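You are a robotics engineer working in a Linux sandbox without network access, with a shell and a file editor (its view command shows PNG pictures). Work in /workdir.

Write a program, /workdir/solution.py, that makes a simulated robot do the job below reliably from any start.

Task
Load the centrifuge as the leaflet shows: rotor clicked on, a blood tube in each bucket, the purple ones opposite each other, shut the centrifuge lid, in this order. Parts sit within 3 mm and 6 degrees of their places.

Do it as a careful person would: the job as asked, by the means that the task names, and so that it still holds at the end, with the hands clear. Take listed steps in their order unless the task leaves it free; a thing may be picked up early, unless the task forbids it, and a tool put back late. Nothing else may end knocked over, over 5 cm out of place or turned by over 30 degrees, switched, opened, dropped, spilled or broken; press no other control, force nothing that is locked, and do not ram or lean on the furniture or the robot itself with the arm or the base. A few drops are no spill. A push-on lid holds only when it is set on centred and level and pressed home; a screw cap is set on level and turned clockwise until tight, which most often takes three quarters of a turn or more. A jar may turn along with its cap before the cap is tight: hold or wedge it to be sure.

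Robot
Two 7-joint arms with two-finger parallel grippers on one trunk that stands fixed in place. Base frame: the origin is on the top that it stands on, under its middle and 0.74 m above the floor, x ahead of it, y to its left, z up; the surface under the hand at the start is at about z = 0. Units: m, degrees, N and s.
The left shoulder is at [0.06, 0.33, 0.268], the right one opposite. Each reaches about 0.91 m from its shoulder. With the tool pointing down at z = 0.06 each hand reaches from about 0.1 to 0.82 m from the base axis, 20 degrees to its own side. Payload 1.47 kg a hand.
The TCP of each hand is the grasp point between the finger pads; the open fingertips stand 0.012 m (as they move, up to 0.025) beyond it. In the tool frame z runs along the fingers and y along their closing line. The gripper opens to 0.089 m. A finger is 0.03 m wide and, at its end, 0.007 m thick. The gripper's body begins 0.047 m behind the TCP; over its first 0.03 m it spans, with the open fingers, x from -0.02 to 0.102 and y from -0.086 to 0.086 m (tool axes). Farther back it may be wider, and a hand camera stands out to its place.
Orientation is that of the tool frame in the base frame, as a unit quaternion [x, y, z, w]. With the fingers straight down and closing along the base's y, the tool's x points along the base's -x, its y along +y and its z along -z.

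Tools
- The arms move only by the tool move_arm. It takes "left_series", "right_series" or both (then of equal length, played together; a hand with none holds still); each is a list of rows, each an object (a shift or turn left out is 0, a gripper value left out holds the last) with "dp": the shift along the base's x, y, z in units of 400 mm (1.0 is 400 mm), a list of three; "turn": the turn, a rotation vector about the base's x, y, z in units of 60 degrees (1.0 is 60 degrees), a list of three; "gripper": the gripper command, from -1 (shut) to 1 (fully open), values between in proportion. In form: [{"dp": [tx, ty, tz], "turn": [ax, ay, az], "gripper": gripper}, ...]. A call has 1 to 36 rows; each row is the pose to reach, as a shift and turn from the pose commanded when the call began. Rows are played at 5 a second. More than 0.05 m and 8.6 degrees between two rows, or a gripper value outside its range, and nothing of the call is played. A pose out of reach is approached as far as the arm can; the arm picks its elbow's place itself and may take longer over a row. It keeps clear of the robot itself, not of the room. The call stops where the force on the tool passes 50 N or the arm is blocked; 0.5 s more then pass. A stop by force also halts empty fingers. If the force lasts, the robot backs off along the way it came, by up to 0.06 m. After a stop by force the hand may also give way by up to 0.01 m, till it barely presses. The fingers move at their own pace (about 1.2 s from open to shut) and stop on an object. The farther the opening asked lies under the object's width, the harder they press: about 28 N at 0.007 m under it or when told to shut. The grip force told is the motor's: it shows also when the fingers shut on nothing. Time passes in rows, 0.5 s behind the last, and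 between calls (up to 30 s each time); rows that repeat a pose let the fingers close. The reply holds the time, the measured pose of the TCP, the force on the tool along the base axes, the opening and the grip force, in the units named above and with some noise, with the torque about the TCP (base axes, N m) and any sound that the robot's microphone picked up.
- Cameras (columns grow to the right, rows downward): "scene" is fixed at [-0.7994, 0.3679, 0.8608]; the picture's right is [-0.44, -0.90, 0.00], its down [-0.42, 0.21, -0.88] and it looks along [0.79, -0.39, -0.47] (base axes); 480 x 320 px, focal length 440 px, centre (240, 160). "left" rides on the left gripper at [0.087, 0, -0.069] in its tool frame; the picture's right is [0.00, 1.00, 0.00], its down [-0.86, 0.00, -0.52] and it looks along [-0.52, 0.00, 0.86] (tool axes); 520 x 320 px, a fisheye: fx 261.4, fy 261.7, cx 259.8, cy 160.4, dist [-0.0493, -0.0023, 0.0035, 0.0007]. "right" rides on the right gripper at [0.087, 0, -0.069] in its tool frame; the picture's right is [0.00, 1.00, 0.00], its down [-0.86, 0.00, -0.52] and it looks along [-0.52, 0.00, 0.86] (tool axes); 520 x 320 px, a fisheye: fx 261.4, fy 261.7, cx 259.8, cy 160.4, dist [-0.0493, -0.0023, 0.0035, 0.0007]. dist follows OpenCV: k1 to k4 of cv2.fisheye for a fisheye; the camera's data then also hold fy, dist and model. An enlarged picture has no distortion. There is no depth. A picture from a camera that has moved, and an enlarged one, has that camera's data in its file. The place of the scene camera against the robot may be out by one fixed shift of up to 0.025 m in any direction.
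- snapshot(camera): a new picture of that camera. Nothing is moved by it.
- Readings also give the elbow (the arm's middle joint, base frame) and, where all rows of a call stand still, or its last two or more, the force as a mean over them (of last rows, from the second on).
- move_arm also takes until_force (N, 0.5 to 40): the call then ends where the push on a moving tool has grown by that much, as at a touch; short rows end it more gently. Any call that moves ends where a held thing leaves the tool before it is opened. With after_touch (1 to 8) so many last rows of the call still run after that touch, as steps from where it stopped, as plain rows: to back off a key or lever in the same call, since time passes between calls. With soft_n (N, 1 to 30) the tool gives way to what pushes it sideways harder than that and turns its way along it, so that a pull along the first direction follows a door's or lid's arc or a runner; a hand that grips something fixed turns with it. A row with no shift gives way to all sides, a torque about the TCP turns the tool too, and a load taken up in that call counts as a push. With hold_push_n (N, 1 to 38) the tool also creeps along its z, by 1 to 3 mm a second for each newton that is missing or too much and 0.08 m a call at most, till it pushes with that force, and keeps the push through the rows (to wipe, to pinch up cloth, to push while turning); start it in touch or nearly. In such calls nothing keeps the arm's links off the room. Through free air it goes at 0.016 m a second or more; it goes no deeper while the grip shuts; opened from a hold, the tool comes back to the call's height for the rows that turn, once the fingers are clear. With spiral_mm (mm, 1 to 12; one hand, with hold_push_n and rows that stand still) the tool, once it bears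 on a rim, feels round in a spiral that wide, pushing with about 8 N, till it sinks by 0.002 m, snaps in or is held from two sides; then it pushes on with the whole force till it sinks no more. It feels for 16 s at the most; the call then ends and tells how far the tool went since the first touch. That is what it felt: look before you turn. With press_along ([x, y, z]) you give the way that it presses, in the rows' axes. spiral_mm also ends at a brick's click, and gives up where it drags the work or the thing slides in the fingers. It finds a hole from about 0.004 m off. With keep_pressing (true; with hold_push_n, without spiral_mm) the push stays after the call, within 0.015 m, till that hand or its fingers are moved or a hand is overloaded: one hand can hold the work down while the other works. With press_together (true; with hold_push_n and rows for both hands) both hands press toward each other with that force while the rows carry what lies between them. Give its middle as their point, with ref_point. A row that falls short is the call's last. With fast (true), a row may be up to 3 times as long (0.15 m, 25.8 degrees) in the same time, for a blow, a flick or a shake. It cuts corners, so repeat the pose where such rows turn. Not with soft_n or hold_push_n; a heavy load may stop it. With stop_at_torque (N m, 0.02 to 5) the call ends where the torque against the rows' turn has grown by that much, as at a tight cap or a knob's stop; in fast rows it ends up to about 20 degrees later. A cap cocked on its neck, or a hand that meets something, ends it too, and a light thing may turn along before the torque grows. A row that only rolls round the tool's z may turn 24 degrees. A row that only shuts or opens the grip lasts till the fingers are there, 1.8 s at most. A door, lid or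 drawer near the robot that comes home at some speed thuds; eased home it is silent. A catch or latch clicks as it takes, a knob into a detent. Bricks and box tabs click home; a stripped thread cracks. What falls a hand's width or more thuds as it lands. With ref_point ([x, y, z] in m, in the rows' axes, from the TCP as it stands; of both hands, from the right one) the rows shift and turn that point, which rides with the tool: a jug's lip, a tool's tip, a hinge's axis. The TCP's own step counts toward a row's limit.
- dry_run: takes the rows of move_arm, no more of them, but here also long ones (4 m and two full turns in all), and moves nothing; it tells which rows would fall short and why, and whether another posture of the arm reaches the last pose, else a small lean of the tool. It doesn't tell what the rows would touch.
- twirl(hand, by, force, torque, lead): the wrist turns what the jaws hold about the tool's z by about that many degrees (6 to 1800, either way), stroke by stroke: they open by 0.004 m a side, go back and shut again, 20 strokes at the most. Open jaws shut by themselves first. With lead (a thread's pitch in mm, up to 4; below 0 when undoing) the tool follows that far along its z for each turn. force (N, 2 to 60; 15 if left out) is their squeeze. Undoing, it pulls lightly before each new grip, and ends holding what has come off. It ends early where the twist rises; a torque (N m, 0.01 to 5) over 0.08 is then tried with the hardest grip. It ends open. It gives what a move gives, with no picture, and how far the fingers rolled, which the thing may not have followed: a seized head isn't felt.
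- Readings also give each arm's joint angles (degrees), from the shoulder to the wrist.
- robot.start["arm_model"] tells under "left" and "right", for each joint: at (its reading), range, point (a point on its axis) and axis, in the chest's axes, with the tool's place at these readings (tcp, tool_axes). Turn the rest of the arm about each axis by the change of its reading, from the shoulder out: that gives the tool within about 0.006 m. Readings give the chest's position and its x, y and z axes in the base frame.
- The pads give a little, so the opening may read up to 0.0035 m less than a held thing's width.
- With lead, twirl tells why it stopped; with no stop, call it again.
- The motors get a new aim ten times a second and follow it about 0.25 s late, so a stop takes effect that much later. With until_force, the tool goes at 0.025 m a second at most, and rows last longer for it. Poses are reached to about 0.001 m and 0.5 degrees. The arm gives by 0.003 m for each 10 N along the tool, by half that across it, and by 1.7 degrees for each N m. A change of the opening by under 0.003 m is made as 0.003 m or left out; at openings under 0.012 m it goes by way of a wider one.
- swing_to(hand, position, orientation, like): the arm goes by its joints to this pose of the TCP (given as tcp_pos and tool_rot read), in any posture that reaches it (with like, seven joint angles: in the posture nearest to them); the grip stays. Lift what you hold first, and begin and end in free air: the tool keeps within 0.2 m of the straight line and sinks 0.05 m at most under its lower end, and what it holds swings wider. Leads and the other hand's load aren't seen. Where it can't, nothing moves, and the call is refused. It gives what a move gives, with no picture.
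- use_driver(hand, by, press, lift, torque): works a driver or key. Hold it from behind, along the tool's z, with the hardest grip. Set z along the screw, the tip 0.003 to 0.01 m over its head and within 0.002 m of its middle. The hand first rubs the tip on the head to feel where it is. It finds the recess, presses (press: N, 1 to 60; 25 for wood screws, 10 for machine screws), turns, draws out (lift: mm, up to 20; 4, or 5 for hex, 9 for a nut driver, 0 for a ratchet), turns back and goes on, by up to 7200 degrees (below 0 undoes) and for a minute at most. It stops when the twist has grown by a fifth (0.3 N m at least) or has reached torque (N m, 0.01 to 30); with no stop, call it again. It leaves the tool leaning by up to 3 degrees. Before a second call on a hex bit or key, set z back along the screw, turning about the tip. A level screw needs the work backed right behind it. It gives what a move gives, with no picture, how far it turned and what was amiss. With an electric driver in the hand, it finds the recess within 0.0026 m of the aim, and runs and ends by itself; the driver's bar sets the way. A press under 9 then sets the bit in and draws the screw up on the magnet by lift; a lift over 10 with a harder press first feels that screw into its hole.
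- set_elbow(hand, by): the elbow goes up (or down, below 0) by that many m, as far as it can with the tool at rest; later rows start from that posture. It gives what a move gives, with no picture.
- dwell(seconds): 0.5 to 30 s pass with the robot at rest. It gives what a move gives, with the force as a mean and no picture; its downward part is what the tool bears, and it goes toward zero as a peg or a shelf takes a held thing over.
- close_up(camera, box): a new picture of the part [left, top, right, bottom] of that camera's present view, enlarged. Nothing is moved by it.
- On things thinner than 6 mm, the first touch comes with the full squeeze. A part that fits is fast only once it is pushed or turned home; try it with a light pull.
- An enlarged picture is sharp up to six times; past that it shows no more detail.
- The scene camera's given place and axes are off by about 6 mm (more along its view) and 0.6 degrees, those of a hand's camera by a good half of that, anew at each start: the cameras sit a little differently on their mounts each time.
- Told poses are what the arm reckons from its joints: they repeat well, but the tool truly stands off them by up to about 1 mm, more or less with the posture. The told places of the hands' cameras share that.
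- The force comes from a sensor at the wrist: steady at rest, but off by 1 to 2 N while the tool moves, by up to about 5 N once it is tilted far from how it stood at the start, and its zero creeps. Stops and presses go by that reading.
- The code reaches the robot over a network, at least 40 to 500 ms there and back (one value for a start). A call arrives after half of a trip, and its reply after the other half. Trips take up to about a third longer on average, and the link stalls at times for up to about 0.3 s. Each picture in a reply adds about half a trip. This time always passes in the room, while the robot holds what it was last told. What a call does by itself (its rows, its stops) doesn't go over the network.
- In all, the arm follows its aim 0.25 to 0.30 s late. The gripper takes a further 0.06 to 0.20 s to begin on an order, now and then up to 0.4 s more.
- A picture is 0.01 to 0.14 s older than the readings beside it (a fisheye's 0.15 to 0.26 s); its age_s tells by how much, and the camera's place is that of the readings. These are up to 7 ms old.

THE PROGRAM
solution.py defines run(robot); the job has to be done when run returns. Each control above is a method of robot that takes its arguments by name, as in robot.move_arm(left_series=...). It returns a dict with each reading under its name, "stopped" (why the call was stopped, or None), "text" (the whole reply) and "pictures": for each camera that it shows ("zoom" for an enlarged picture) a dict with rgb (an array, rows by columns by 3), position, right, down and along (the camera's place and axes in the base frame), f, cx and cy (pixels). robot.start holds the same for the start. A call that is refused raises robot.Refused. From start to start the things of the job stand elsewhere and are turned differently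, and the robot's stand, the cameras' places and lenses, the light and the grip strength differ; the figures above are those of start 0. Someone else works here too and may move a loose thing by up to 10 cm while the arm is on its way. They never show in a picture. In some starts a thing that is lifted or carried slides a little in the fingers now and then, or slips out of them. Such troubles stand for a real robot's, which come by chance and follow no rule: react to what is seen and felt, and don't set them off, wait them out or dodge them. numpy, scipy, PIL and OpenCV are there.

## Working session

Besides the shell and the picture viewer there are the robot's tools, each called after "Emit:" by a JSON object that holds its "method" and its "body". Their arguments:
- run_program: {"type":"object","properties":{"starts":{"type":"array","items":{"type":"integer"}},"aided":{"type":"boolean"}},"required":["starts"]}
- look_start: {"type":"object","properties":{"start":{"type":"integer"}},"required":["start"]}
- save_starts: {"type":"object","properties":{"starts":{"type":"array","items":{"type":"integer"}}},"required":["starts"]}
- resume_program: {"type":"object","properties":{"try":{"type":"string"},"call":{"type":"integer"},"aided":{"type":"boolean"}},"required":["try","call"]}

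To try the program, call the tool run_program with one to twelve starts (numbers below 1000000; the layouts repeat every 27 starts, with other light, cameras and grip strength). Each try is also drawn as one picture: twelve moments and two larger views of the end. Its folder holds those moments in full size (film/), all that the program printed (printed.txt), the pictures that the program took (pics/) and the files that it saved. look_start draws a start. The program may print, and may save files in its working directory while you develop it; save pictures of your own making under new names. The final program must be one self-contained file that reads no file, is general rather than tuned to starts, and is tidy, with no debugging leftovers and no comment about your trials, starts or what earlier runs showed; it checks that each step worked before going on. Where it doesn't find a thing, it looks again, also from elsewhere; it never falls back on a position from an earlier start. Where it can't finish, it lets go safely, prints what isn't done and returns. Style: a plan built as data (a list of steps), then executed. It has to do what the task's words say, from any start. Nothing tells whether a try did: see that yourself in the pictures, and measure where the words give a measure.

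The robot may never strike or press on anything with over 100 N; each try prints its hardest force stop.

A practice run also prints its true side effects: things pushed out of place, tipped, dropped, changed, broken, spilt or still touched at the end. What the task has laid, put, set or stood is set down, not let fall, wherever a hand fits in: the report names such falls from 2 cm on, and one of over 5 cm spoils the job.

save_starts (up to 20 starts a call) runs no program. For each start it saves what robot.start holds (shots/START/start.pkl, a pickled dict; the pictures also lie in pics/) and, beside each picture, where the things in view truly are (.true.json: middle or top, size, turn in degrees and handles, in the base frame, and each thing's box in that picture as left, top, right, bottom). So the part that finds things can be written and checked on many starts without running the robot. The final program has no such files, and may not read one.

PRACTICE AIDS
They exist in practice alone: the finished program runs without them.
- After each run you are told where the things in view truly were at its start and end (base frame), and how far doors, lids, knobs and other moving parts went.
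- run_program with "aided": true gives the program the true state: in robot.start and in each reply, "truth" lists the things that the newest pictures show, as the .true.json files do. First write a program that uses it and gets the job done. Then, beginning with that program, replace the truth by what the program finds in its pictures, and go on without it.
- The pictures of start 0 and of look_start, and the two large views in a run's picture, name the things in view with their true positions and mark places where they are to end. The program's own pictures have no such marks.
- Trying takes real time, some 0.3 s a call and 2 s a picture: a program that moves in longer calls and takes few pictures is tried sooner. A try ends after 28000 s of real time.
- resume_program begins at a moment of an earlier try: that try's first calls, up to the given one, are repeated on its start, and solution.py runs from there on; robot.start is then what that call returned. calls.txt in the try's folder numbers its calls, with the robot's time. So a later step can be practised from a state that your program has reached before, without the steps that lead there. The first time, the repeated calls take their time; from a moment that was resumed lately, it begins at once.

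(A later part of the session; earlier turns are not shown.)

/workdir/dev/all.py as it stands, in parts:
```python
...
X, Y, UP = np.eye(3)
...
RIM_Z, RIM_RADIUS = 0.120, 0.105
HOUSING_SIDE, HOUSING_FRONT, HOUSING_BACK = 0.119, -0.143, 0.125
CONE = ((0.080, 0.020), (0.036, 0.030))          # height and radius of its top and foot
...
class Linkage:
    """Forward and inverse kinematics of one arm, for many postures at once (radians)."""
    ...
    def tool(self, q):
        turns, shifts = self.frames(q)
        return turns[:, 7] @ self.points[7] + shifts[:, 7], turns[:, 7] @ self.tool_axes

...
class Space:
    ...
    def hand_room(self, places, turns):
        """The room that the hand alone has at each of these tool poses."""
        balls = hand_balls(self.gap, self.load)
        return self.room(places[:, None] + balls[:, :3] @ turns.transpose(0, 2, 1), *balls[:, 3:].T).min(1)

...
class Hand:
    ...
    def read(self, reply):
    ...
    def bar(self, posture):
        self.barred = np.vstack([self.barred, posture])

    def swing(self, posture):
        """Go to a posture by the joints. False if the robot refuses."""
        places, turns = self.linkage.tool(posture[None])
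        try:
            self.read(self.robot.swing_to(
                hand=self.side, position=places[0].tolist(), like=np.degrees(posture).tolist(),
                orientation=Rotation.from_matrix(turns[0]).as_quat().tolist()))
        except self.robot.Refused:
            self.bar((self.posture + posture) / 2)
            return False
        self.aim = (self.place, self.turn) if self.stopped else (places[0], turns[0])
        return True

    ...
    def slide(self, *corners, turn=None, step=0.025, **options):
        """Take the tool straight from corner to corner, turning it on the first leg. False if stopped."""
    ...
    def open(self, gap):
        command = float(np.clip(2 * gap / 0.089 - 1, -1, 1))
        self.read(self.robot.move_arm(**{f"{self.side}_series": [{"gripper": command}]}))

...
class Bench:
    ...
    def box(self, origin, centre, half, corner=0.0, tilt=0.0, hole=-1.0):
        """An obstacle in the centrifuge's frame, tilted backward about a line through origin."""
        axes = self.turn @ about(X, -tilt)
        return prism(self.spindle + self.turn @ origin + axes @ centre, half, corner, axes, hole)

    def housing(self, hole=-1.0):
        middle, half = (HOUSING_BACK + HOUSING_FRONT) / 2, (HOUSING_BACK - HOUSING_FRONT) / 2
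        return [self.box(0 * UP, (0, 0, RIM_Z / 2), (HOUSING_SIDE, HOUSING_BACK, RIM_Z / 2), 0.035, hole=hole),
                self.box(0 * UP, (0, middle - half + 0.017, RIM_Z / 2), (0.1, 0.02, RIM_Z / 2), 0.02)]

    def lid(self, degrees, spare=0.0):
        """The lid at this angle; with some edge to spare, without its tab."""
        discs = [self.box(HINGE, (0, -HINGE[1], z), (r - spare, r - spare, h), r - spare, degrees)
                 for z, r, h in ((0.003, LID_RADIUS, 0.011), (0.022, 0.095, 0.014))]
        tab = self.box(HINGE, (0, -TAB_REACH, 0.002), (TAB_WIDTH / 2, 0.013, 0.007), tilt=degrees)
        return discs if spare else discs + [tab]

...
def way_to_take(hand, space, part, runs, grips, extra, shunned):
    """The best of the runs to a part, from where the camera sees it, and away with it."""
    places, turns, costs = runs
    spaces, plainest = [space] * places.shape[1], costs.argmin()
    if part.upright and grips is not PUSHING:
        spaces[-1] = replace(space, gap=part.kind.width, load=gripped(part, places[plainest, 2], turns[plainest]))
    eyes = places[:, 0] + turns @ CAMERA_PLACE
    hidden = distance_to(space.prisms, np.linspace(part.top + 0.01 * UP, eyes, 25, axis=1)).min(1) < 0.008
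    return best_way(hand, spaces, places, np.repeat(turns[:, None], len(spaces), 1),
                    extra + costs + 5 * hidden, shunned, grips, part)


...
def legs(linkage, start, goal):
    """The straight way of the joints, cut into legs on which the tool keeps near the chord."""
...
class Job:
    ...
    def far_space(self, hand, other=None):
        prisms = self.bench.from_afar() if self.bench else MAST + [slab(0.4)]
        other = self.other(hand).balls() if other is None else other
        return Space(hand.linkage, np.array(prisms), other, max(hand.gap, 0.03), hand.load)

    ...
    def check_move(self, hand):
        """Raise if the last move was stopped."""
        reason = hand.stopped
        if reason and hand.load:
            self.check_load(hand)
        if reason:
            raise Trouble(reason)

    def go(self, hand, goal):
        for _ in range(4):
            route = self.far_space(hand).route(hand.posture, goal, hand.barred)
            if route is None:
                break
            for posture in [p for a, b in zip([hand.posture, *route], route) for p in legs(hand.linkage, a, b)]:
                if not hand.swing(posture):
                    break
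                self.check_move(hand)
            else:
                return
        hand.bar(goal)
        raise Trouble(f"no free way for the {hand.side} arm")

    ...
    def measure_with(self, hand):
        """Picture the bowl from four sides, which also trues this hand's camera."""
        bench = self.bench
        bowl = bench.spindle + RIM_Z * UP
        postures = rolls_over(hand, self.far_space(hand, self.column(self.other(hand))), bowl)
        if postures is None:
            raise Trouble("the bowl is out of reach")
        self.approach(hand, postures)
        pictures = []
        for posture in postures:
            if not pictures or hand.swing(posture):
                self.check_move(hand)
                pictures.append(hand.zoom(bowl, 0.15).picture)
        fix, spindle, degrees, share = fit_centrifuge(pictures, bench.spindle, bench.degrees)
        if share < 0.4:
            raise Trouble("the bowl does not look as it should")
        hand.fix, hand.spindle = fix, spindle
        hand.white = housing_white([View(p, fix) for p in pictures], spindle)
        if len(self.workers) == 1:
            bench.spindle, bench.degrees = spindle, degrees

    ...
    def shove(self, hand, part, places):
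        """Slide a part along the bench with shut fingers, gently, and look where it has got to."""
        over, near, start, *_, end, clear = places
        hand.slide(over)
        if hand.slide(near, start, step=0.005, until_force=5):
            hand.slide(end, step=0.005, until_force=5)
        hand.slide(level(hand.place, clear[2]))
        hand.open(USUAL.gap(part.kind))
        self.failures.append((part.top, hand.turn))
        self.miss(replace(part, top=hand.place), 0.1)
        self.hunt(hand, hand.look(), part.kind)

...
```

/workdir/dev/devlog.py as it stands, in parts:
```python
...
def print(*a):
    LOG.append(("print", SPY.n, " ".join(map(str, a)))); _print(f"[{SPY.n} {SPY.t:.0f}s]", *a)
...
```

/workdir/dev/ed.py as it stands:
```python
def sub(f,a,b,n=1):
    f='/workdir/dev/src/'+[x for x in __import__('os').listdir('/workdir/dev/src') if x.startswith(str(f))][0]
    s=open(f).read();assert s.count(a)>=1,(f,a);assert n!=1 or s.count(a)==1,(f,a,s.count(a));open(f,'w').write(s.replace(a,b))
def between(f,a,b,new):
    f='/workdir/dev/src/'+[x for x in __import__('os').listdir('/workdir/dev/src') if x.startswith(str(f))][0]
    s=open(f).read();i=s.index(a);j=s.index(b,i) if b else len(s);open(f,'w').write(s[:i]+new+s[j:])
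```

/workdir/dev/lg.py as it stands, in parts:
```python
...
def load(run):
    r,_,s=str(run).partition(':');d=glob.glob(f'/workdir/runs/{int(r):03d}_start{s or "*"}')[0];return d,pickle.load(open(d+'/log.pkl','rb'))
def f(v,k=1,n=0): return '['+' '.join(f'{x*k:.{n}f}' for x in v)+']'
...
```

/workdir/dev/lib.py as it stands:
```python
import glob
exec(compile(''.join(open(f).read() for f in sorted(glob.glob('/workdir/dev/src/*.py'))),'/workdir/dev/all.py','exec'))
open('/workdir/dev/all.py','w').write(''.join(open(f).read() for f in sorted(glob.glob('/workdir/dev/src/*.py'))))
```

```bash
cd /workdir/dev; python3 lg.py 036:243009 49 135 | grep -v "waiting\|close_up\|snapshot\|dry_run\| up \[" | cut -c1-150 | grep -v "swing" | tail -42; echo ======; python3 lg.py 036:243010 111 260 | grep -v "waiting\|swing\|close_up\|snapshot\|dry_run\| up \[" | cut -c1-130 | tail -75
```

```text
  ## t: the bucket slipped out of the fingers
68 99s r move_ [14.4 -263.3 700.2] F[-0.1 -0.3 0.1] g50.4 1r  
  > search
   fit bucket fallen [107.5 -165.0 58.8] d [-8.9 18.8 45.1] tilt 90.1 share 0.92
   fit bucket fallen [218.7 162.4 56.1] d [3.6 -7.5 42.5] tilt 88.1 share 0.66
   fit bucket fallen [178.2 -354.6 13.7] d [3.2 -0.6 0.0] tilt 2.7 share 0.66
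   chosen bucket [178 -355] right 29.3 lean 30
80 118s r move_ [299.8 -329.7 329.6] F[-0.2 -0.1 0.1] g45.6 1r  
   fit bucket fallen [178.5 -354.3 13.7] d [0.3 0.3 0.0] tilt 0.1 share 0.68
85 121s r move_ [185.6 -347.4 135.2] F[0.1 -0.2 0.3] g45.6 1r [0 0 -0] 
86 126s r move_ [186.4 -347.0 32.9] F[0.1 0.0 0.3] g45.6 22r [0 0 -102]until_force=6 
87 128s r move_ [186.2 -347.0 32.7] F[-0.1 -0.1 0.1] g27.2 1r  
88 130s r move_ [186.2 -347.0 200.1] F[-0.1 -0.1 -0.3] g27.2 9r [0 0 167] 
  > set_down
   fit bucket held [482.2 -435.6 178.6] d [-0.0 0.0 0.0] tilt 0.0 share 0.87
91 133s r move_ [491.7 -435.6 198.0] F[-0.3 -0.2 0.0] g27.2 1r [0 -0 0] 
92 140s r move_ [491.3 -435.8 76.3] F[0.0 -0.3 0.1] g27.2 31r [0 0 -122]until_force=8 soft_n=3 
93 144s r move_ [492.0 -435.5 32.3] F[-0.3 -0.1 1.4] g26.9 13r [0 0 -48]until_force=8 soft_n=3 STOP stopped in row 13  
94 144s r move_ [492.0 -435.5 32.3] F[0.0 -0.1 0.7] g26.9 1r  
95 145s r move_ [492.0 -435.5 32.2] F[-0.1 -0.1 0.4] g38.1 1r  
96 147s r move_ [491.6 -435.5 198.0] F[0.0 -0.1 0.3] g38.1 7r [0 0 166] 
   chosen bucket [481 -436] right 8.3 lean 45
97 149s r move_ [491.8 -435.6 197.9] F[-0.1 0.1 0.4] g44.8 1r  
   fit bucket fallen [481.7 -433.7 13.7] d [0.6 1.9 -7.5] tilt 0.7 share 0.86
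104 156s r move_ [486.0 -433.3 127.6] F[-0.2 -0.3 0.4] g44.8 1r [1 2 -8] 
105 161s r move_ [486.3 -433.4 31.9] F[-0.2 -0.1 0.1] g44.8 21r [0 0 -95]until_force=6 
106 163s r move_ [486.2 -433.1 31.9] F[-0.5 0.0 0.2] g26.9 1r  
107 165s r move_ [485.8 -433.6 192.5] F[-0.5 -0.1 -0.4] g26.9 9r [0 0 160] 
  ## t: no free way for the right arm
  > set_down
  ## t: no free way for the right arm
  > set_down
  ## t: no free way for the right arm
  > set_down
  ## t: no free way for the right arm
  > set_down
  ## take the hands away: no free way for the right arm
  > set_down
  ## take the hands away: no free way for the right arm
134 172s r move_ [486.1 -433.5 242.3] F[-0.2 -0.2 0.1] g49.6 1r  heard: thud, thud
135 dwell None
  ## DROP bucket [ 0.486 -0.434  0.242]
======
124 192s r move_ [281.3 -242.4 72.2] F[-0.2 0.0 0.1] g26.6 1r  
125 194s r move_ [281.0 -242.6 181.7] F[0.1 0.1 -0.6] g26.6 7r [0 0 110] 
127 196s r move_ [327.3 -200.2 252.5] F[-0.3 0.0 -0.2] g50.0 1r  heard: thud
128 dwell None
  ## DROP bucket [ 0.327 -0.2    0.252]
129 200s r move_ [327.3 -200.1 252.4] F[-0.2 0.0 -0.1] g0.0 1r  
  ## t: the bucket slipped out of the fingers
130 201s r move_ [327.3 -200.1 252.3] F[-0.4 0.1 0.0] g50.4 1r  
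  > search
   fit bucket fallen [104.1 213.9 58.4] d [7.8 -11.8 44.8] tilt 88.0 share 0.88
   fit bucket fallen [417.3 -178.3 13.3] d [62.3 14.1 -0.4] tilt 174.0 share 0.91
   fit bucket fallen [104.4 213.5 58.9] d [-21.0 26.1 45.2] tilt 88.0 share 0.88
   chosen bucket [417 -178] left 31.1 lean 30
138 213s l move_ [195.4 60.4 701.6] F[-0.1 0.4 0.1] g45.7 1r  
   fit bucket fallen [418.0 -175.5 13.7] d [0.6 2.8 0.4] tilt 0.7 share 0.72
146 225s l move_ [369.3 -188.0 136.3] F[0.0 -0.2 0.2] g45.7 1r [1 3 0] 
147 226s l move_ [369.4 -187.8 128.0] F[-0.4 -0.5 0.6] g45.7 21r [0 0 -98]until_force=6 STOP stopped in row 4 ( 
148 227s l move_ [369.5 -187.7 128.2] F[-0.2 -0.2 0.2] g45.7 1r  
149 229s l move_ [369.3 -187.6 135.4] F[0.0 -0.1 0.1] g45.7 4r [-0 -0 7] 
   fit bucket fallen [428.2 -218.0 63.1] d [-6.9 20.4 49.4] tilt 89.1 share 1.00
  ## t: the fingers missed the bucket
152 232s r move_ [-135.4 -162.1 607.2] F[-0.3 0.5 0.0] g50.4 1r  
  > search
   fit bucket fallen [268.3 -190.3 62.9] d [-8.5 45.0 49.2] tilt 84.5 share 0.97
   fit bucket fallen [110.1 211.5 59.0] d [-15.5 15.8 45.4] tilt 89.5 share 0.88
   fit bucket fallen [290.8 -46.9 13.7] d [0.0 0.0 0.0] tilt 0.0 share 0.00
  > search
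   fit bucket fallen [263.6 -191.4 61.0] d [-20.1 2.9 47.3] tilt 89.0 share 0.95
   fit bucket fallen [417.7 -178.4 13.3] d [58.5 10.2 -0.4] tilt 174.0 share 0.83
   fit bucket fallen [905.4 113.6 13.7] d [61.2 24.6 0.0] tilt 168.4 share 0.31
   chosen bucket [418 -178] left 33.0 lean 30
171 262s l move_ [250.0 310.9 728.7] F[0.2 0.4 0.3] g45.7 1r  
   fit bucket fallen [417.4 -175.6 13.7] d [-0.3 2.8 0.4] tilt 0.6 share 0.68
181 275s l move_ [369.0 -187.9 136.6] F[-0.2 -0.6 0.0] g45.7 1r [-0 3 0] 
182 276s l move_ [369.2 -188.3 126.2] F[0.2 -1.0 0.8] g45.4 20r [0 0 -98]until_force=6 STOP stopped in row 4 ( 
183 277s l move_ [369.0 -188.4 125.8] F[0.2 -1.3 1.0] g45.4 1r  
184 279s l move_ [367.8 -187.4 134.7] F[0.2 -0.3 0.5] g45.7 4r [-1 0 9] 
   fit bucket fallen [417.1 -176.1 13.3] d [61.4 12.8 -0.4] tilt 174.0 share 0.76
  ## t: the fingers missed the bucket
187 282s r move_ [-132.0 -158.6 607.7] F[-0.2 0.5 0.0] g50.4 1r  
  > search
  > search
   fit bucket fallen [69.1 -47.2 58.4] d [20.5 58.4 44.7] tilt 86.2 share 0.76
   fit bucket fallen [111.8 209.2 61.2] d [29.4 23.6 47.5] tilt 85.1 share 0.90
  > search
   fit bucket fallen [69.2 -37.4 61.7] d [12.0 6.4 48.0] tilt 89.5 share 0.84
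   chosen bucket [417 -176] left 35.8 lean 30
211 328s l move_ [240.1 -34.7 635.6] F[0.5 -0.5 0.1] g45.7 1r  
   fit bucket fallen [417.1 -175.6 13.7] d [0.0 0.5 0.4] tilt 0.1 share 0.70
217 335s l move_ [367.1 -187.8 135.2] F[0.0 -0.1 0.2] g45.7 1r [0 1 0] 
218 338s l move_ [367.5 -188.4 92.9] F[0.1 -1.7 1.0] g45.4 20r [0 0 -98]until_force=6 STOP stopped in row 11  
219 339s l move_ [367.2 -188.5 92.4] F[-0.1 -1.0 0.3] g45.7 1r  
220 340s l move_ [367.8 -187.0 135.1] F[-0.2 -0.2 0.0] g45.7 3r [1 1 42] 
   fit bucket fallen [417.2 -175.8 13.3] d [61.3 13.1 -0.4] tilt 174.0 share 0.72
  ## t: the fingers missed the bucket
223 342s r move_ [-168.8 -207.9 629.4] F[-0.6 0.3 -0.2] g50.4 1r  
  > search
  > search
   fit bucket fallen [264.1 -191.5 59.6] d [31.3 19.6 46.0] tilt 84.3 share 0.95
   fit bucket fallen [69.6 -44.6 65.5] d [-18.8 1.7 51.8] tilt 89.3 share 0.71
  > search
   fit bucket fallen [198.3 -44.5 13.3] d [-54.5 5.7 -0.4] tilt 172.2 share 0.38
   fit bucket fallen [132.9 -41.0 13.7] d [0.0 0.0 0.0] tilt 0.0 share 0.00
   chosen bucket [417 -176] left 38.4 lean 30
242 376s l move_ [91.8 229.2 667.4] F[0.5 -0.4 0.4] g45.7 1r  
   fit bucket fallen [417.2 -176.0 13.7] d [-0.1 -0.2 0.4] tilt 0.0 share 0.68
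252 391s l move_ [367.5 -188.1 135.2] F[0.0 0.4 -0.2] g45.7 1r [-0 -0 0] 
253 394s l move_ [368.4 -189.3 77.4] F[0.1 -1.5 1.8] g45.7 20r [0 0 -98]until_force=6 STOP stopped in row 15  
254 395s l move_ [367.7 -189.0 77.4] F[0.8 -3.4 2.2] g45.4 1r  
255 396s l move_ [367.5 -186.8 134.5] F[0.2 -0.4 0.1] g45.7 3r [-0 1 58] 
   fit bucket fallen [417.4 -175.9 13.7] d [65.7 13.6 0.0] tilt 174.0 share 0.67
  ## t: the fingers missed the bucket
258 405s l move_ [366.4 -185.7 298.2] F[0.1 -0.2 0.0] g45.7 31r [-1 1 165]until_force=10 
   chosen bucket [115 210] right 4.1 lean -18
259 407s r move_ [-137.5 -182.2 671.4] F[-0.8 0.4 -0.3] g53.3 1r  
```

```bash
cd /workdir/dev; python3 lg.py 036:243009 97 140 | grep -v "waiting\|close_up\|snapshot\|dry_run\| up \[" | cut -c1-330 | head -30
```

```text
97 149s r move_ [491.8 -435.6 197.9] F[-0.1 0.1 0.4] g44.8 1r  
98 151s r swing [522.1 -620.5 187.2] F[-0.2 -0.1 0.2] g44.8 q[5 8 -31 123 -38 37 91] dq2 
99 153s r swing [485.6 -434.7 185.4] F[-0.2 -0.6 0.4] g44.8 q[-4 -9 -32 153 -80 -21 20] dq4 
100 154s r swing [485.1 -436.1 134.5] F[-0.4 -0.5 -0.1] g44.8 q[-3 2 -30 160 -50 -31 21] dq2 
   fit bucket fallen [481.7 -433.7 13.7] d [0.6 1.9 -7.5] tilt 0.7 share 0.86
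104 156s r move_ [486.0 -433.3 127.6] F[-0.2 -0.3 0.4] g44.8 1r [1 2 -8] 
105 161s r move_ [486.3 -433.4 31.9] F[-0.2 -0.1 0.1] g44.8 21r [0 0 -95]until_force=6 
106 163s r move_ [486.2 -433.1 31.9] F[-0.5 0.0 0.2] g26.9 1r  
107 165s r move_ [485.8 -433.6 192.5] F[-0.5 -0.1 -0.4] g26.9 9r [0 0 160] 
108 REFUSED swing_to [-2 -2 -18 129 -31 40 47] it found no way there; nothing moved
109 REFUSED swing_to [-1 -14 -18 135 -44 30 47] it found no way there; nothing moved
110 REFUSED swing_to [-1 -7 -18 120 -44 38 47] it found no way there; nothing moved
111 REFUSED swing_to [-1 -27 -18 144 -44 34 47] it found no way there; nothing moved
  ## t: no free way for the right arm
  > set_down
112 REFUSED swing_to [-7 17 -18 103 -44 51 30] it found no way there; nothing moved
113 REFUSED swing_to [-7 1 -18 100 -44 50 30] it found no way there; nothing moved
114 REFUSED swing_to [-1 1 -18 100 -44 50 58] it found no way there; nothing moved
115 REFUSED swing_to [-7 -4 -18 132 -44 23 30] it found no way there; nothing moved
  ## t: no free way for the right arm
  > set_down
116 REFUSED swing_to [-12 -27 -18 144 -44 34 58] it found no way there; nothing moved
117 REFUSED swing_to [-15 -15 -18 142 -39 44 38] it found no way there; nothing moved
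118 REFUSED swing_to [-12 -15 -18 135 -44 30 58] it found no way there; nothing moved
119 REFUSED swing_to [-7 -24 -18 133 -44 41 38] it found no way there; nothing moved
  ## t: no free way for the right arm
  > set_down
120 REFUSED swing_to [-13 -13 -18 147 -16 11 65] it found no way there; nothing moved
121 REFUSED swing_to [-15 -17 -18 138 -24 21 65] it found no way there; nothing moved
122 REFUSED swing_to [-28 -21 -18 144 -23 28 65] it found no way there; nothing moved
```

```bash
cd /workdir/dev; python3 - <<'EOF'
from lg import *
d,L=load('036:243009')
for e in L:
    if e[0]=='call' and 100<=e[1]<=134 and 'right_joint angles' in e[4]: print(e[1],e[2],e[4]['right_joint angles'],f(e[4]['right_tcp_pos'],1000), e[3].get('like') and f(e[3]['like']))
    if e[0]=='refused' and 108<=e[1]<=134: print(e[1],f(e[3]['like']),f(e[3]['position'],1000))
import glob
n=0
for r in sorted(glob.glob('/workdir/runs/03[1-6]_*/log.pkl')):
    L=pickle.load(open(r,'rb'));k=[e[1] for e in L if e[0]=='refused']
    if k: print(r[14:-8],len(k),k[:14])
EOF
```

```text
100 swing_to [-3.2, 1.5, -30.4, 160.2, -50.3, -31.4, 21.1] [485 -436 134] [-5 1 -29 160 -49 -32 20]
104 move_arm [-2.5, 3.2, -29.9, 160.7, -46.9, -33.0, 18.8] [486 -433 128] None
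105 move_arm [-2.3, 31.2, -25.2, 157.0, -32.0, -56.0, 11.2] [486 -433 32] None
106 move_arm [-2.3, 31.2, -25.2, 157.0, -32.0, -56.0, 11.1] [486 -433 32] None
107 move_arm [-0.8, -9.9, -35.1, 151.0, -88.6, -19.7, 58.0] [486 -434 192] None
108 [-2 -2 -18 129 -31 40 47] [515 -542 206]
109 [-1 -14 -18 135 -44 30 47] [532 -528 284]
110 [-1 -7 -18 120 -44 38 47] [568 -574 346]
111 [-1 -27 -18 144 -44 34 47] [478 -514 292]
112 [-7 17 -18 103 -44 51 30] [568 -670 244]
113 [-7 1 -18 100 -44 50 30] [563 -671 438]
114 [-1 1 -18 100 -44 50 58] [598 -613 438]
115 [-7 -4 -18 132 -44 23 30] [545 -573 241]
116 [-12 -27 -18 144 -44 34 58] [435 -592 292]
117 [-15 -15 -18 142 -39 44 38] [385 -611 197]
118 [-12 -15 -18 135 -44 30 58] [482 -614 284]
119 [-7 -24 -18 133 -44 41 38] [469 -591 347]
120 [-13 -13 -18 147 -16 11 65] [486 -569 216]
121 [-15 -17 -18 138 -24 21 65] [487 -611 298]
122 [-28 -21 -18 144 -23 28 65] [374 -668 251]
123 [-7 -7 -18 135 -44 22 65] [533 -560 238]
124 [-14 -3 -18 115 -44 39 44] [522 -689 352]
125 [-14 10 -18 110 -32 48 44] [513 -691 244]
126 [-14 5 -18 94 -44 52 58] [542 -734 446]
127 swing_to [6.0, -13.4, -34.4, 134.4, -140.7, -21.4, 57.0] [486 -433 242] [7 -14 -35 134 -141 -21 58]
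128 [-1 -2 -26 120 -100 11 51] [607 -587 345]
129 [-14 -3 -17 124 -50 28 54] [529 -658 291]
130 [-14 -8 -17 119 -70 29 54] [538 -678 404]
131 [-4 -16 -17 127 -70 29 54] [552 -578 398]
132 [6 -11 -17 122 -70 29 54] [614 -495 401]
133 [5 -21 -24 129 -97 17 54] [575 -512 433]
134 move_arm [6.0, -13.3, -34.5, 134.2, -140.5, -21.5, 57.0] [486 -434 242] None
031_start27004 8 [164, 166, 168, 171, 176, 179, 182, 185]
031_start27016 12 [167, 169, 172, 175, 185, 188, 191, 194, 198, 201, 204, 207]
031_start27023 4 [137, 139, 141, 143]
031_start27026 10 [194, 196, 197, 199, 201, 231, 233, 235, 237, 252]
032_start81026 20 [196, 198, 202, 204, 224, 226, 228, 231, 530, 534, 536, 539, 557, 559]
035_start216006 20 [358, 359, 360, 361, 363, 365, 366, 368, 369, 371, 372, 374, 375, 376]
035_start216014 8 [196, 198, 200, 202, 321, 323, 325, 327]
036_start243003 1 [368]
036_start243009 25 [108, 109, 110, 111, 112, 113, 114, 115, 116, 117, 118, 119, 120, 121]
036_start243013 2 [111, 231]
036_start243021 16 [616, 618, 620, 622, 778, 780, 782, 784, 813, 816, 819, 822, 864, 867]
```

```bash
cd /workdir/dev; python3 - <<'EOF'
from lg import *
import glob
for r in sorted(glob.glob('/workdir/runs/0[23]*/log.pkl')):
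    L=pickle.load(open(r,'rb'));q={};g={};out=[]
    for e in L:
        if e[0]=='call' and e[2]=='swing_to' or e[0]=='refused' and e[2]=='swing_to':
            h=e[3]['hand']
            if h in q and q[h][5]*e[3]['like'][5]<0:
                out.append((e[1],'ok' if e[0]=='call' else 'REF',round(g[h]*1000),f(q[h]),f(e[3]['like'])))
        if e[0]=='call':
            for h in('left','right'):
                if h+'_joint angles' in e[4]: q[h]=e[4][h+'_joint angles'];g[h]=e[4][h+'_finger_gap']
    if out:
        print(r[14:-8],len(out))
        for o in out[:3]: print('   ',*o)
EOF
python3 lg.py 035:216006 352 380 | grep -v "waiting\|close_up\|snapshot\|dry_run\| up \[" | cut -c1-130 | head -12
```

```text
026_start3023 3
    253 REF 27 [66 -4 -2 124 -10 29 -29] [46 6 0 149 -20 -39 4]
    254 ok 27 [66 -4 -2 124 -10 29 -29] [46 6 0 149 -20 -39 -29]
    265 ok 53 [42 7 4 150 -19 -39 2] [50 17 0 104 9 57 -76]
029_start10821 2
    212 ok 42 [87 -18 -2 133 -1 64 15] [112 6 -29 147 -4 -23 14]
    219 ok 42 [108 6 -25 147 -3 -23 12] [84 6 0 130 16 13 123]
029_start21621 2
    220 ok 41 [77 -18 2 133 1 64 91] [74 7 0 144 -32 -23 8]
    228 ok 41 [82 3 16 127 -40 -3 -49] [86 -10 12 89 -23 73 -33]
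035_start216012 3
    275 ok 53 [119 -25 17 72 146 -81 -45] [85 -65 17 120 15 66 108]
    276 ok 53 [140 -24 12 84 142 -81 -30] [89 -50 38 130 47 79 109]
    277 ok 53 [102 -48 21 113 99 -21 38] [62 -42 -10 93 49 43 38]
036_start243009 27
    99 ok 45 [5 8 -31 123 -38 37 91] [-8 -8 -29 153 -80 -22 20]
    108 REF 27 [-1 -10 -35 151 -89 -20 58] [-2 -2 -18 129 -31 40 47]
    109 REF 27 [-1 -10 -35 151 -89 -20 58] [-1 -14 -18 135 -44 30 47]
   fit purple tube fallen [231.9 -51.1 53.5] d [0.7 1.3 0.1] tilt 1.9 share 0.85
354 576s r move_ [234.4 -54.6 134.9] F[-0.1 0.3 0.6] g28.9 1r [0 0 0] 
355 579s r move_ [234.5 -54.1 74.9] F[0.0 0.1 0.5] g28.9 12r [0 0 -60]until_force=6 
356 580s r move_ [234.6 -53.9 74.9] F[-0.1 0.3 0.9] g15.5 1r  
357 582s r move_ [234.2 -54.7 200.6] F[-0.2 0.3 0.5] g15.5 6r [0 0 125] 
358 REFUSED swing_to [55 -25 0 137 -39 90 -53] it found no way there; nothing moved
359 REFUSED swing_to [67 -17 0 123 -34 101 -53] it found no way there; nothing moved
360 REFUSED swing_to [83 -23 3 132 -39 92 -53] it found no way there; nothing moved
361 REFUSED swing_to [68 -30 0 128 0 82 -53] it found no way there; nothing moved
  ## put a purple tube in bucket 4: no free way for the right arm
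  > set_down
362 585s r swing [234.0 -54.3 250.4] F[0.0 0.3 0.3] g15.5 q[80 -20 5 140 -40 82 131] dq2 
```

```bash
cd /workdir/dev; cat > t75.py <<'EOF'
from lib import *
import pickle
start=pickle.load(open(glob.glob('/workdir/shots/*/start.pkl')[0],'rb'))
lk={s:Linkage(start,s) for s in('left','right')}
rows=[]
for r in sorted(glob.glob('/workdir/runs/0[23]*/log.pkl')):
    L=pickle.load(open(r,'rb'));q={};g={};gf={}
    for e in L:
        if e[0] in('call','refused') and e[2]=='swing_to':
            h=e[3]['hand']
            if h in q and gf[h]>8 and g[h]>0.008:
                Q=np.linspace(np.radians(q[h]),np.radians(e[3]['like']),21)
                P,T=lk[h].tool(Q);up=T[:,2,:]
                ang=lambda a,b: np.degrees(np.arccos(np.clip((a*b).sum(-1),-1,1)))
                ends=ang(up[0],up[-1]);a,b=ang(up,up[0]),ang(up,up[-1])
                tilt=ang(T[:,:,2],-UP)
                rows.append((e[0]=='refused',r[14:-8],e[1],ends,a.max(),np.minimum(a,b).max(),(a+b-ends).max(),a.max()-ends,tilt.max()-tilt[[0,-1]].max()))
        if e[0]=='call':
            for h in('left','right'):
                if h+'_joint angles' in e[4]: q[h]=e[4][h+'_joint angles'];g[h]=e[4][h+'_finger_gap'];gf[h]=e[4][h+'_grasp_force']
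print('ends amax minab excess amax-ends tilt')
for x in rows:
    if x[0]: print(x[1],x[2],np.round(x[3:]))
A=np.array([x[3:] for x in rows if not x[0]]);print(len(A));print(np.percentile(A,[50,99,99.9,100],axis=0).round())
for i in np.argsort(-A[:,4])[:8]: print(A[i].round())
EOF
python3 t75.py | awk 'NR<=14 || NR%3==0 || /^\[|^ \[/' | head -70
```

```text
ends amax minab excess amax-ends tilt
024_start277777 298 [18. 21. 13. 15.  3. 10.]
024_start277777 299 [44. 44. 20.  9.  0.  3.]
024_start277777 300 [44. 44. 20.  9.  0.  3.]
024_start277777 301 [48. 48. 27.  9.  0.  9.]
026_start3023 253 [41. 41. 21.  1.  0.  0.]
026_start3025 161 [12. 15.  7.  6.  3.  4.]
027_start7910 203 [27. 28. 19. 13.  1.  0.]
031_start27026 252 [26. 27. 19. 12.  1.  0.]
035_start216006 358 [88. 88. 58. 28.  0.  0.]
035_start216006 359 [89. 89. 60. 32.  0.  0.]
035_start216006 360 [90. 90. 58. 26.  0.  0.]
035_start216006 361 [45. 53. 33. 27.  8.  0.]
035_start216006 363 [88. 88. 60. 33.  0.  0.]
035_start216006 365 [87. 87. 57. 28.  0.  0.]
035_start216006 369 [87. 87. 60. 34.  0.  0.]
035_start216006 374 [87. 87. 60. 33.  0.  0.]
035_start216006 378 [87. 87. 58. 30.  0.  0.]
035_start216006 382 [87. 87. 58. 31.  0.  0.]
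036_start243003 368 [62. 62. 33.  5.  0.  0.]
036_start243009 110 [12. 13.  6.  6.  1.  4.]
036_start243009 113 [26. 27. 12.  6.  1.  5.]
036_start243009 116 [7. 7. 3. 5. 0. 2.]
036_start243009 119 [15. 15.  9.  6.  0.  3.]
036_start243009 122 [28. 28. 14.  2.  0.  1.]
036_start243009 125 [25. 25. 15.  5.  0.  0.]
036_start243009 129 [31. 31. 22. 14.  0. 14.]
036_start243009 132 [31. 31. 19.  9.  0.  5.]
036_start243013 231 [47. 47. 25.  6.  0.  7.]
[[ 0.  0.  0.  0.  0.  0.]
 [58. 58. 30. 13.  5.  2.]
 [87. 87. 51. 25. 11.  9.]
 [96. 96. 59. 39. 12. 12.]]
[ 0. 12. 12. 24. 12. 12.]
[ 2. 14. 13. 25. 12.  0.]
[ 0. 12. 12. 23. 12.  0.]
[ 0. 10. 10. 21. 10. 10.]
[ 0. 10.  9. 19.  9.  9.]
[ 0.  9.  9. 18.  9.  0.]
[ 0.  9.  9. 18.  9.  0.]
[ 0.  8.  8. 16.  8.  0.]
```

```bash
cd /workdir/dev; cat build.sh; cat > /workdir/solution.py <<EOF
$(cat src/1_base.py src/2_arm.py)
import pickle
MODEL = $(python3 -c "
import pickle,glob
s=pickle.load(open(glob.glob('/workdir/shots/*/start.pkl')[0],'rb'))
print({k:s[k] for k in('arm_model','chest position','chest axes')})")
def run(robot):
    lk = Linkage(MODEL, "right")
    q0 = np.array(robot.start["right_joint angles"])
    goal = np.array([-1,-14,-18,135,-44,30,47.] if q0[5] < 0 else [55,-25,0,137,-39,90,-53.])
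    def swing(q):
        p, t = lk.tool(np.radians(q)[None])
        try:
            r = robot.swing_to(hand="right", position=p[0].tolist(), like=q.tolist(), orientation=Rotation.from_matrix(t[0]).as_quat().tolist())
            print("ok", q.round(), np.round(r["right_joint angles"])); return True
        except robot.Refused as e:
            print("refused", q.round(), str(e)[:60]); return False
    swing(goal)
    for q in np.linspace(q0, goal, 5)[1:]: swing(q)
    swing(q0)
    for q in np.linspace(goal, q0, 3)[1:]: swing(q)
EOF
python3 -c "import ast;ast.parse(open('/workdir/solution.py').read())"
```

```text
#!/bin/bash
cd /workdir; cat dev/src/*.py > solution.py; [ "$1" = final ] || cat dev/devlog.py $2 >> solution.py; python3 -m py_compile solution.py && wc -l solution.py; rm -rf __pycache__
```

Emit:
{"method": "resume_program", "body": {"try": "036_start243009", "call": 107}}

```text
start 243009: the program ran to its end; ended at 172 s after 8 calls; force stops 0; side effects: cf bucket is still touched; picture: runs/037_start243009/film.png
truly, at the start (base frame, m): bucket middle [0.036, 0.072, 0.032], turned -136.0 degrees; bucket middle [0.108, -0.167, 0.032], turned 112.0 degrees; bucket middle [0.343, 0.084, 0.032], turned -94.0 degrees; bucket middle [0.217, 0.154, 0.032], turned 157.0 degrees; bucket middle [0.186, -0.313, 0.032], turned 37.0 degrees; bucket middle [0.234, -0.284, 0.032], turned 137.0 degrees; blood tube middle [0.24, 0.053, 0.048], turned -107.0 degrees; blood tube middle [0.171, 0.057, 0.048], turned -82.0 degrees; blood tube middle [0.239, -0.016, 0.048], turned -57.0 degrees; blood tube middle [0.274, 0.016, 0.048], turned -32.0 degrees; blood tube middle [0.205, 0.02, 0.048], turned -7.0 degrees; blood tube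 middle [0.206, 0.09, 0.048], turned 18.0 degrees; rotor middle [0.512, -0.435, 0.028], turned 107.0 degrees; centrifuge lid middle [0.493, -0.073, 0.246], turned to 100.0 degrees (shut 0.0, open 100.0)
truly, at the end (base frame, m): bucket middle [0.036, 0.072, 0.032], turned -136.0 degrees; bucket middle [0.108, -0.167, 0.032], turned 112.0 degrees; bucket middle [0.343, 0.084, 0.032], turned -94.0 degrees; bucket middle [0.217, 0.154, 0.032], turned 157.0 degrees; bucket middle [0.514, -0.434, 0.173], turned -91.0 degrees; bucket middle [0.237, -0.28, 0.032], turned 135.0 degrees; blood tube middle [0.24, 0.053, 0.048], turned -107.0 degrees; blood tube middle [0.171, 0.057, 0.048], turned -82.0 degrees; blood tube middle [0.239, -0.016, 0.048], turned -57.0 degrees; blood tube middle [0.274, 0.016, 0.048], turned -32.0 degrees; blood tube middle [0.205, 0.02, 0.048], turned -7.0 degrees; blood tube middle [0.206, 0.09, 0.048], turned 18.0 degrees; rotor middle [0.385, -0.18, 0.108], turned 135.0 degrees; centrifuge lid middle [0.493, -0.073, 0.246], turned to 100.0 degrees (shut 0.0, open 100.0); centrifuge middle [0.378, -0.187, 0.067], turned -45.0 degrees; leaflet middle [0.812, -0.352, 0.133], turned -57.0 degrees
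truly, parts that move: centrifuge lid turns from 0 (shut) to 100 (open) degrees: 100 at the start, 100 to 100 on the way, 100 at the end
refused [ -1. -14. -18. 135. -44.  30.  47.] it found no way there; nothing moved
ok [ -1. -11. -31. 147. -77.  -7.  55.] [  0. -11. -32. 146. -81.  -7.  58.]
ok [ -1. -12. -27. 143. -66.   5.  52.] [ -2. -12. -25. 143. -66.   5.  52.]
ok [ -1. -13. -22. 139. -55.  18.  50.] [  0. -13. -24. 139. -56.  18.  50.]
ok [ -1. -14. -18. 135. -44.  30.  47.] [ -1. -14. -18. 135. -44.  30.  47.]
refused [ -1. -10. -35. 151. -89. -20.  58.] it found no way there; nothing moved
ok [ -1. -12. -27. 143. -66.   5.  52.] [ -2. -12. -25. 143. -65.   5.  51.]
ok [ -1. -10. -35. 151. -89. -20.  58.] [ -3. -10. -33. 152. -87. -20.  56.]
```

```bash
cd /workdir/dev; cp -r src src_036; grep -n "HOUSING_" src/*.py | cut -c1-170; cat > /tmp/e.py <<'EOF'
from ed import *
sub(1,"HOUSING_SIDE, HOUSING_FRONT, HOUSING_BACK = 0.119, -0.143, 0.125","HOUSING_SIDE, HOUSING_FRONT, HOUSING_BACK, HOUSING_CORNER = 0.119, -0.143, 0.125, 0.035")
between(5,"        middle, half = (HOUSING_BACK","    def lid(self",'''        """A block round the bowl, and a front that stands out with two round corners."""
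        z, r = RIM_Z / 2, HOUSING_CORNER
        corners = [self.box(0 * UP, (side * (HOUSING_SIDE - r), HOUSING_FRONT + r, z), (r, r, z), r) for side in (-1, 1)]
        return corners + [self.box(0 * UP, (0, 0, z), (HOUSING_SIDE, HOUSING_BACK, z), r, hole=hole),
                          self.box(0 * UP, (0, HOUSING_FRONT + 0.017, z), (HOUSING_SIDE - r, 0.018, z))]

''')
sub(4,"""        except self.robot.Refused:
            self.bar((self.posture + posture) / 2)
            return False""","""        except self.robot.Refused:
            return False""")
sub(7,"""    def go(self, hand, goal):
        for _ in range(4):
            route = self.far_space(hand).route(hand.posture, goal, hand.barred)
            if route is None:
                break
            for posture in [p for a, b in zip([hand.posture, *route], route) for p in legs(hand.linkage, a, b)]:
                if not hand.swing(posture):
                    break
                self.check_move(hand)
            else:
                return
""","""    def swing(self, hand, posture):
        \"\"\"Go to a posture; with a load in short stretches, if the robot refuses the whole. False if it still does.\"\"\"
        for count in (1, 4) if hand.load else (1,):
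            for stop in np.linspace(hand.posture, posture, count + 1)[1:]:
                if not hand.swing(stop):
                    break
                self.check_move(hand)
            else:
                return True
        hand.bar((hand.posture + stop) / 2)
        return False

    def go(self, hand, goal):
        for _ in range(4):
            route = self.far_space(hand).route(hand.posture, goal, hand.barred)
            if route is None:
                break
            postures = [p for a, b in zip([hand.posture, *route], route) for p in legs(hand.linkage, a, b)]
            if all(self.swing(hand, posture) for posture in postures):
                return
""")
sub(7,"""            if not pictures or hand.swing(posture):
                self.check_move(hand)
""","""            if not pictures or self.swing(hand, posture):
""")
sub(7,"""        over, near, start, *_, end, clear = places
        hand.slide(over)
        if hand.slide(near, start, step=0.005, until_force=5):
            hand.slide(end, step=0.005, until_force=5)
""","""        over, *stops, clear = places
        hand.slide(over)
        for stop in stops:
            if not hand.slide(stop, step=0.002, until_force=5):
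                break
""")
sub(6,"""    spaces, plainest = [space] * places.shape[1], costs.argmin()
""","""    spaces, plainest = [space] * places.shape[1], costs.argmin()
    cramped = replace(space, precise=False).hand_room(places[:, 0], turns) < 0.015
    places[cramped, 0] += 0.02 * UP
""")
EOF
PYTHONPATH=. python3 /tmp/e.py; python3 lg.py 036:243000 50 330 | grep -v "waiting\|swing\|close_up\|snapshot\|dry_run\| up \[" | cut -c1-130 | grep -v "tilt 8[0-9]\|tilt 9[0-9]" | sed -n 1,70p
```

```text
src/1_base.py:23:HOUSING_SIDE, HOUSING_FRONT, HOUSING_BACK = 0.119, -0.143, 0.125
src/3_see.py:481:    marks = [((s * HOUSING_SIDE, t - 0.01, RIM_Z), (s, 0, 0)) for s in (-1, 1) for t in run]
src/3_see.py:482:    marks += [((t, HOUSING_FRONT, RIM_Z), (0, -1, 0)) for t in run]
src/5_bench.py:38:        middle, half = (HOUSING_BACK + HOUSING_FRONT) / 2, (HOUSING_BACK - HOUSING_FRONT) / 2
src/5_bench.py:39:        return [self.box(0 * UP, (0, 0, RIM_Z / 2), (HOUSING_SIDE, HOUSING_BACK, RIM_Z / 2), 0.035, hole=hole),
   chosen bucket [210 -295] left 4.0 lean 0
51 95s l move_ [-226.9 316.1 702.6] F[0.4 0.7 -0.6] g52.8 1r  
60 109s l move_ [210.3 -290.4 135.0] F[0.2 -0.2 -0.3] g52.8 1r [1 4 -0] 
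61 113s l move_ [210.5 -290.7 72.6] F[0.3 0.1 -0.1] g52.8 14r [0 0 -63]until_force=6 
62 115s l move_ [210.5 -290.6 72.5] F[0.1 0.0 0.1] g26.4 1r  
63 118s l move_ [210.3 -290.7 181.0] F[0.3 -0.1 -0.4] g26.4 7r [0 0 110] 
65 121s l move_ [216.3 -296.6 207.8] F[0.2 0.2 -0.5] g50.5 1r  heard: thud
66 dwell None
  ## DROP bucket [ 0.216 -0.297  0.208]
67 125s l move_ [216.3 -296.6 207.7] F[0.0 0.2 -0.4] g0.0 1r  
  ## t: the bucket slipped out of the fingers
68 126s r move_ [-113.8 -291.0 688.5] F[1.3 1.3 -0.1] g48.4 1r  
  > search
  > search
  > search
   chosen bucket [38 -172] left 4.7 lean 0
92 171s l move_ [-238.3 275.9 701.9] F[0.4 0.8 -0.3] g52.5 1r  
   fit bucket fallen [51.0 129.6 13.7] d [-17.4 77.0 0.0] tilt 173.6 share 0.40
  > search
  > search
  > search
   chosen bucket [43 -172] right 4.6 lean -18
122 228s r move_ [460.1 -329.4 329.5] F[-0.5 -0.5 -0.1] g53.1 1r  
   fit bucket fallen [273.5 -31.6 13.7] d [0.0 0.0 0.0] tilt 0.0 share 0.00
   fit bucket fallen [322.8 -69.6 13.7] d [0.0 0.0 0.0] tilt 0.0 share 0.00
  > search
   fit bucket fallen [160.1 -9.0 13.7] d [-44.0 36.7 0.0] tilt 173.8 share 0.49
  > search
  > search
   chosen bucket [34 -185] left 6.1 lean -8
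145 268s l move_ [-416.4 55.3 269.8] F[0.4 0.9 -0.2] g52.5 1r  
  > search
  > search
  > search
   chosen bucket [166 12] right 2.6 lean 0
179 344s r move_ [413.6 90.5 269.9] F[-0.6 -1.2 -0.5] g53.1 1r  
   fit bucket fallen [-41.1 -175.5 14.1] d [-14.3 -10.0 0.4] tilt 0.8 share 0.41
   fit bucket fallen [199.1 -53.3 13.7] d [0.0 0.0 0.0] tilt 0.0 share 0.00
  > search
  > search
   fit bucket fallen [281.8 -274.1 13.7] d [-37.2 56.9 -0.0] tilt 154.6 share 0.29
   chosen bucket [319 -334] right 8.3 lean -6
194 381s r move_ [558.5 -561.6 269.9] F[-0.6 -0.8 0.3] g41.2 1r  
   fit bucket fallen [121.1 143.1 14.1] d [-52.5 97.8 0.4] tilt 153.8 share 0.55
   chosen bucket [121 143] right 21.4 lean 0
200 392s r move_ [307.9 -345.8 135.6] F[-0.5 0.0 -0.2] g45.2 1r  
  > search
  > search
   fit bucket fallen [229.8 81.6 13.7] d [-47.2 43.3 0.0] tilt 172.2 share 0.36
   fit bucket fallen [239.9 -54.9 59.3] d [2.1 35.0 45.6] tilt 1.6 share 0.52
  > search
   fit bucket fallen [353.5 134.7 56.7] d [16.3 23.8 43.0] tilt 102.4 share 0.98
   chosen bucket [42 -116] left 2.9 lean -8
229 448s l move_ [422.6 160.3 330.0] F[0.4 -0.8 -0.5] g52.5 1r  
  > search
  > search
   fit bucket fallen [303.0 -325.2 13.7] d [-5.2 5.7 0.0] tilt 1.0 share 0.62
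  > search
   chosen bucket [200 -193] left 6.0 lean -8
251 496s l move_ [-248.9 422.9 501.2] F[0.6 0.5 0.0] g52.5 1r  
  ## t: no bucket could be taken where it seemed to be
260 516s l move_ [191.2 -191.2 135.2] F[0.4 -0.3 0.1] g49.6 1r  
  > search
   fit bucket fallen [93.0 86.1 13.3] d [30.7 13.3 -0.4] tilt 20.4 share 0.44
   fit bucket fallen [280.6 32.4 13.7] d [0.0 0.0 0.0] tilt 0.0 share 0.00
  > search
   fit bucket fallen [229.1 81.1 13.7] d [-48.1 45.1 0.0] tilt 172.7 share 0.29
   fit bucket fallen [354.2 -24.0 14.1] d [21.7 -13.3 0.4] tilt 3.1 share 0.29
  > search
   chosen bucket [239 84] left 3.0 lean 0
```

```bash
cd /workdir/dev; sed -n 1,200p mock.py | cut -c1-200 | tail -45
```

```text
def put(h,q):
    p,r=h.linkage.tool(q[None]);h.place,h.turn,h.posture=p[0],r[0],q
def lean_of(R): return round(float(np.degrees(np.arcsin(R[2,0]))))
def trial(s,seed=None):
    d=vis.start(s);c,r,b=vis.cframe(s);c=c+0.012*b;T=vis.truth(s)
    job=Job(Mock(d));fake(job);B=job.bench=Bench(c,heading(r));out=[];t0=time.process_time()
    for hand in sorted(job.hands,key=lambda h:apart(h.linkage.shoulder,c)):
        P=rolls_over(hand,job.far_space(hand,job.column(job.other(hand))),c+RIM_Z*UP)
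        if P is None: out.append(hand.side[0].upper()+'-');continue
        job.approach(hand,P);put(hand,P[-1]);hand.spindle=c;out.append(hand.side[0].upper()+str(round(np.degrees(np.arccos(-hand.turn[2,2]+-1e-9)))))
    for t in T:
        k={'rotor':ROTOR,'bucket':BUCKET,'blood tube':RED}.get(t['name'])
        if k: B.waiting.append(Part(k,level(t['centre'],k.rest_z),np.eye(3),1.0))
    B.rotor_degrees=B.degrees
    def nosearch(*a): raise Trouble('unreachable '+str([p.top[:2].round(3) for p in B.waiting if p.kind is k]))
    job.search=nosearch
    for k in (ROTOR,BUCKET,RED):
        n=0
        for _ in range(10):
            if not [p for p in B.waiting if p.kind is k]: break
            try:
                w=job.choose(k,n);part=w.goal
                h=w.hand;h.gap=w.grips.gap(k);job.approach(h,w.postures);B.waiting.remove(part);h.gap=k.width
                if w.grips is USUAL: B.vacated.append(part)
                h.load=gripped(part,w.places[2],w.turns[2]);put(h,w.postures[-1])
                L=lean_of(w.turns[0]);out.append(f"{h.side[0].upper()}{w.cost:.1f}"+(f'/{L}' if L else ''))
                if w.grips is not USUAL: out.append(f"<yaw {heading(w.turns[0][:,0]):.0f} roll {np.degrees(np.arcsin(w.turns[0][2,1])):.0f} off {(w.places[2]-grip_pose(part,w.turns[2]))[:2].round(3)} 
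                v=job.plan_seating(h,h.load,n)
                if v: B.seated.append(v.goal);n+=1
                else: v=job.plan_standing(h,h.load);B.waiting.append(v.goal);out.append('park')
                job.approach(h,v.postures);h.load=None;put(h,v.postures[0])
            except Trouble as e:
                out.append(f'!!{e}')
                for h in job.hands: h.load=None
                if 'unreach' in str(e): break
        out.append('|')
    w=cheapest(job.plan_shutting(h) for h in job.workers)
    if np.isfinite(w.cost):
        try: job.approach(w.hand,w.postures)
        except Trouble as e: out.append(f'!!{e}')
        out.append(f'lid {w.hand.side[0]} {w.cost:.1f} {lean_of(w.turns[0])} {lean_of(w.turns[-1])}')
    else: out.append('!!lid')
    print(s,' '.join(out),'swings',job.robot.swings,round(job.robot.travel),f'cpu {time.process_time()-t0:.0f}',flush=True)
if __name__=='__main__':
    for s in (map(int,sys.argv[1:]) if sys.argv[1:] else range(27)): trial(s)
```

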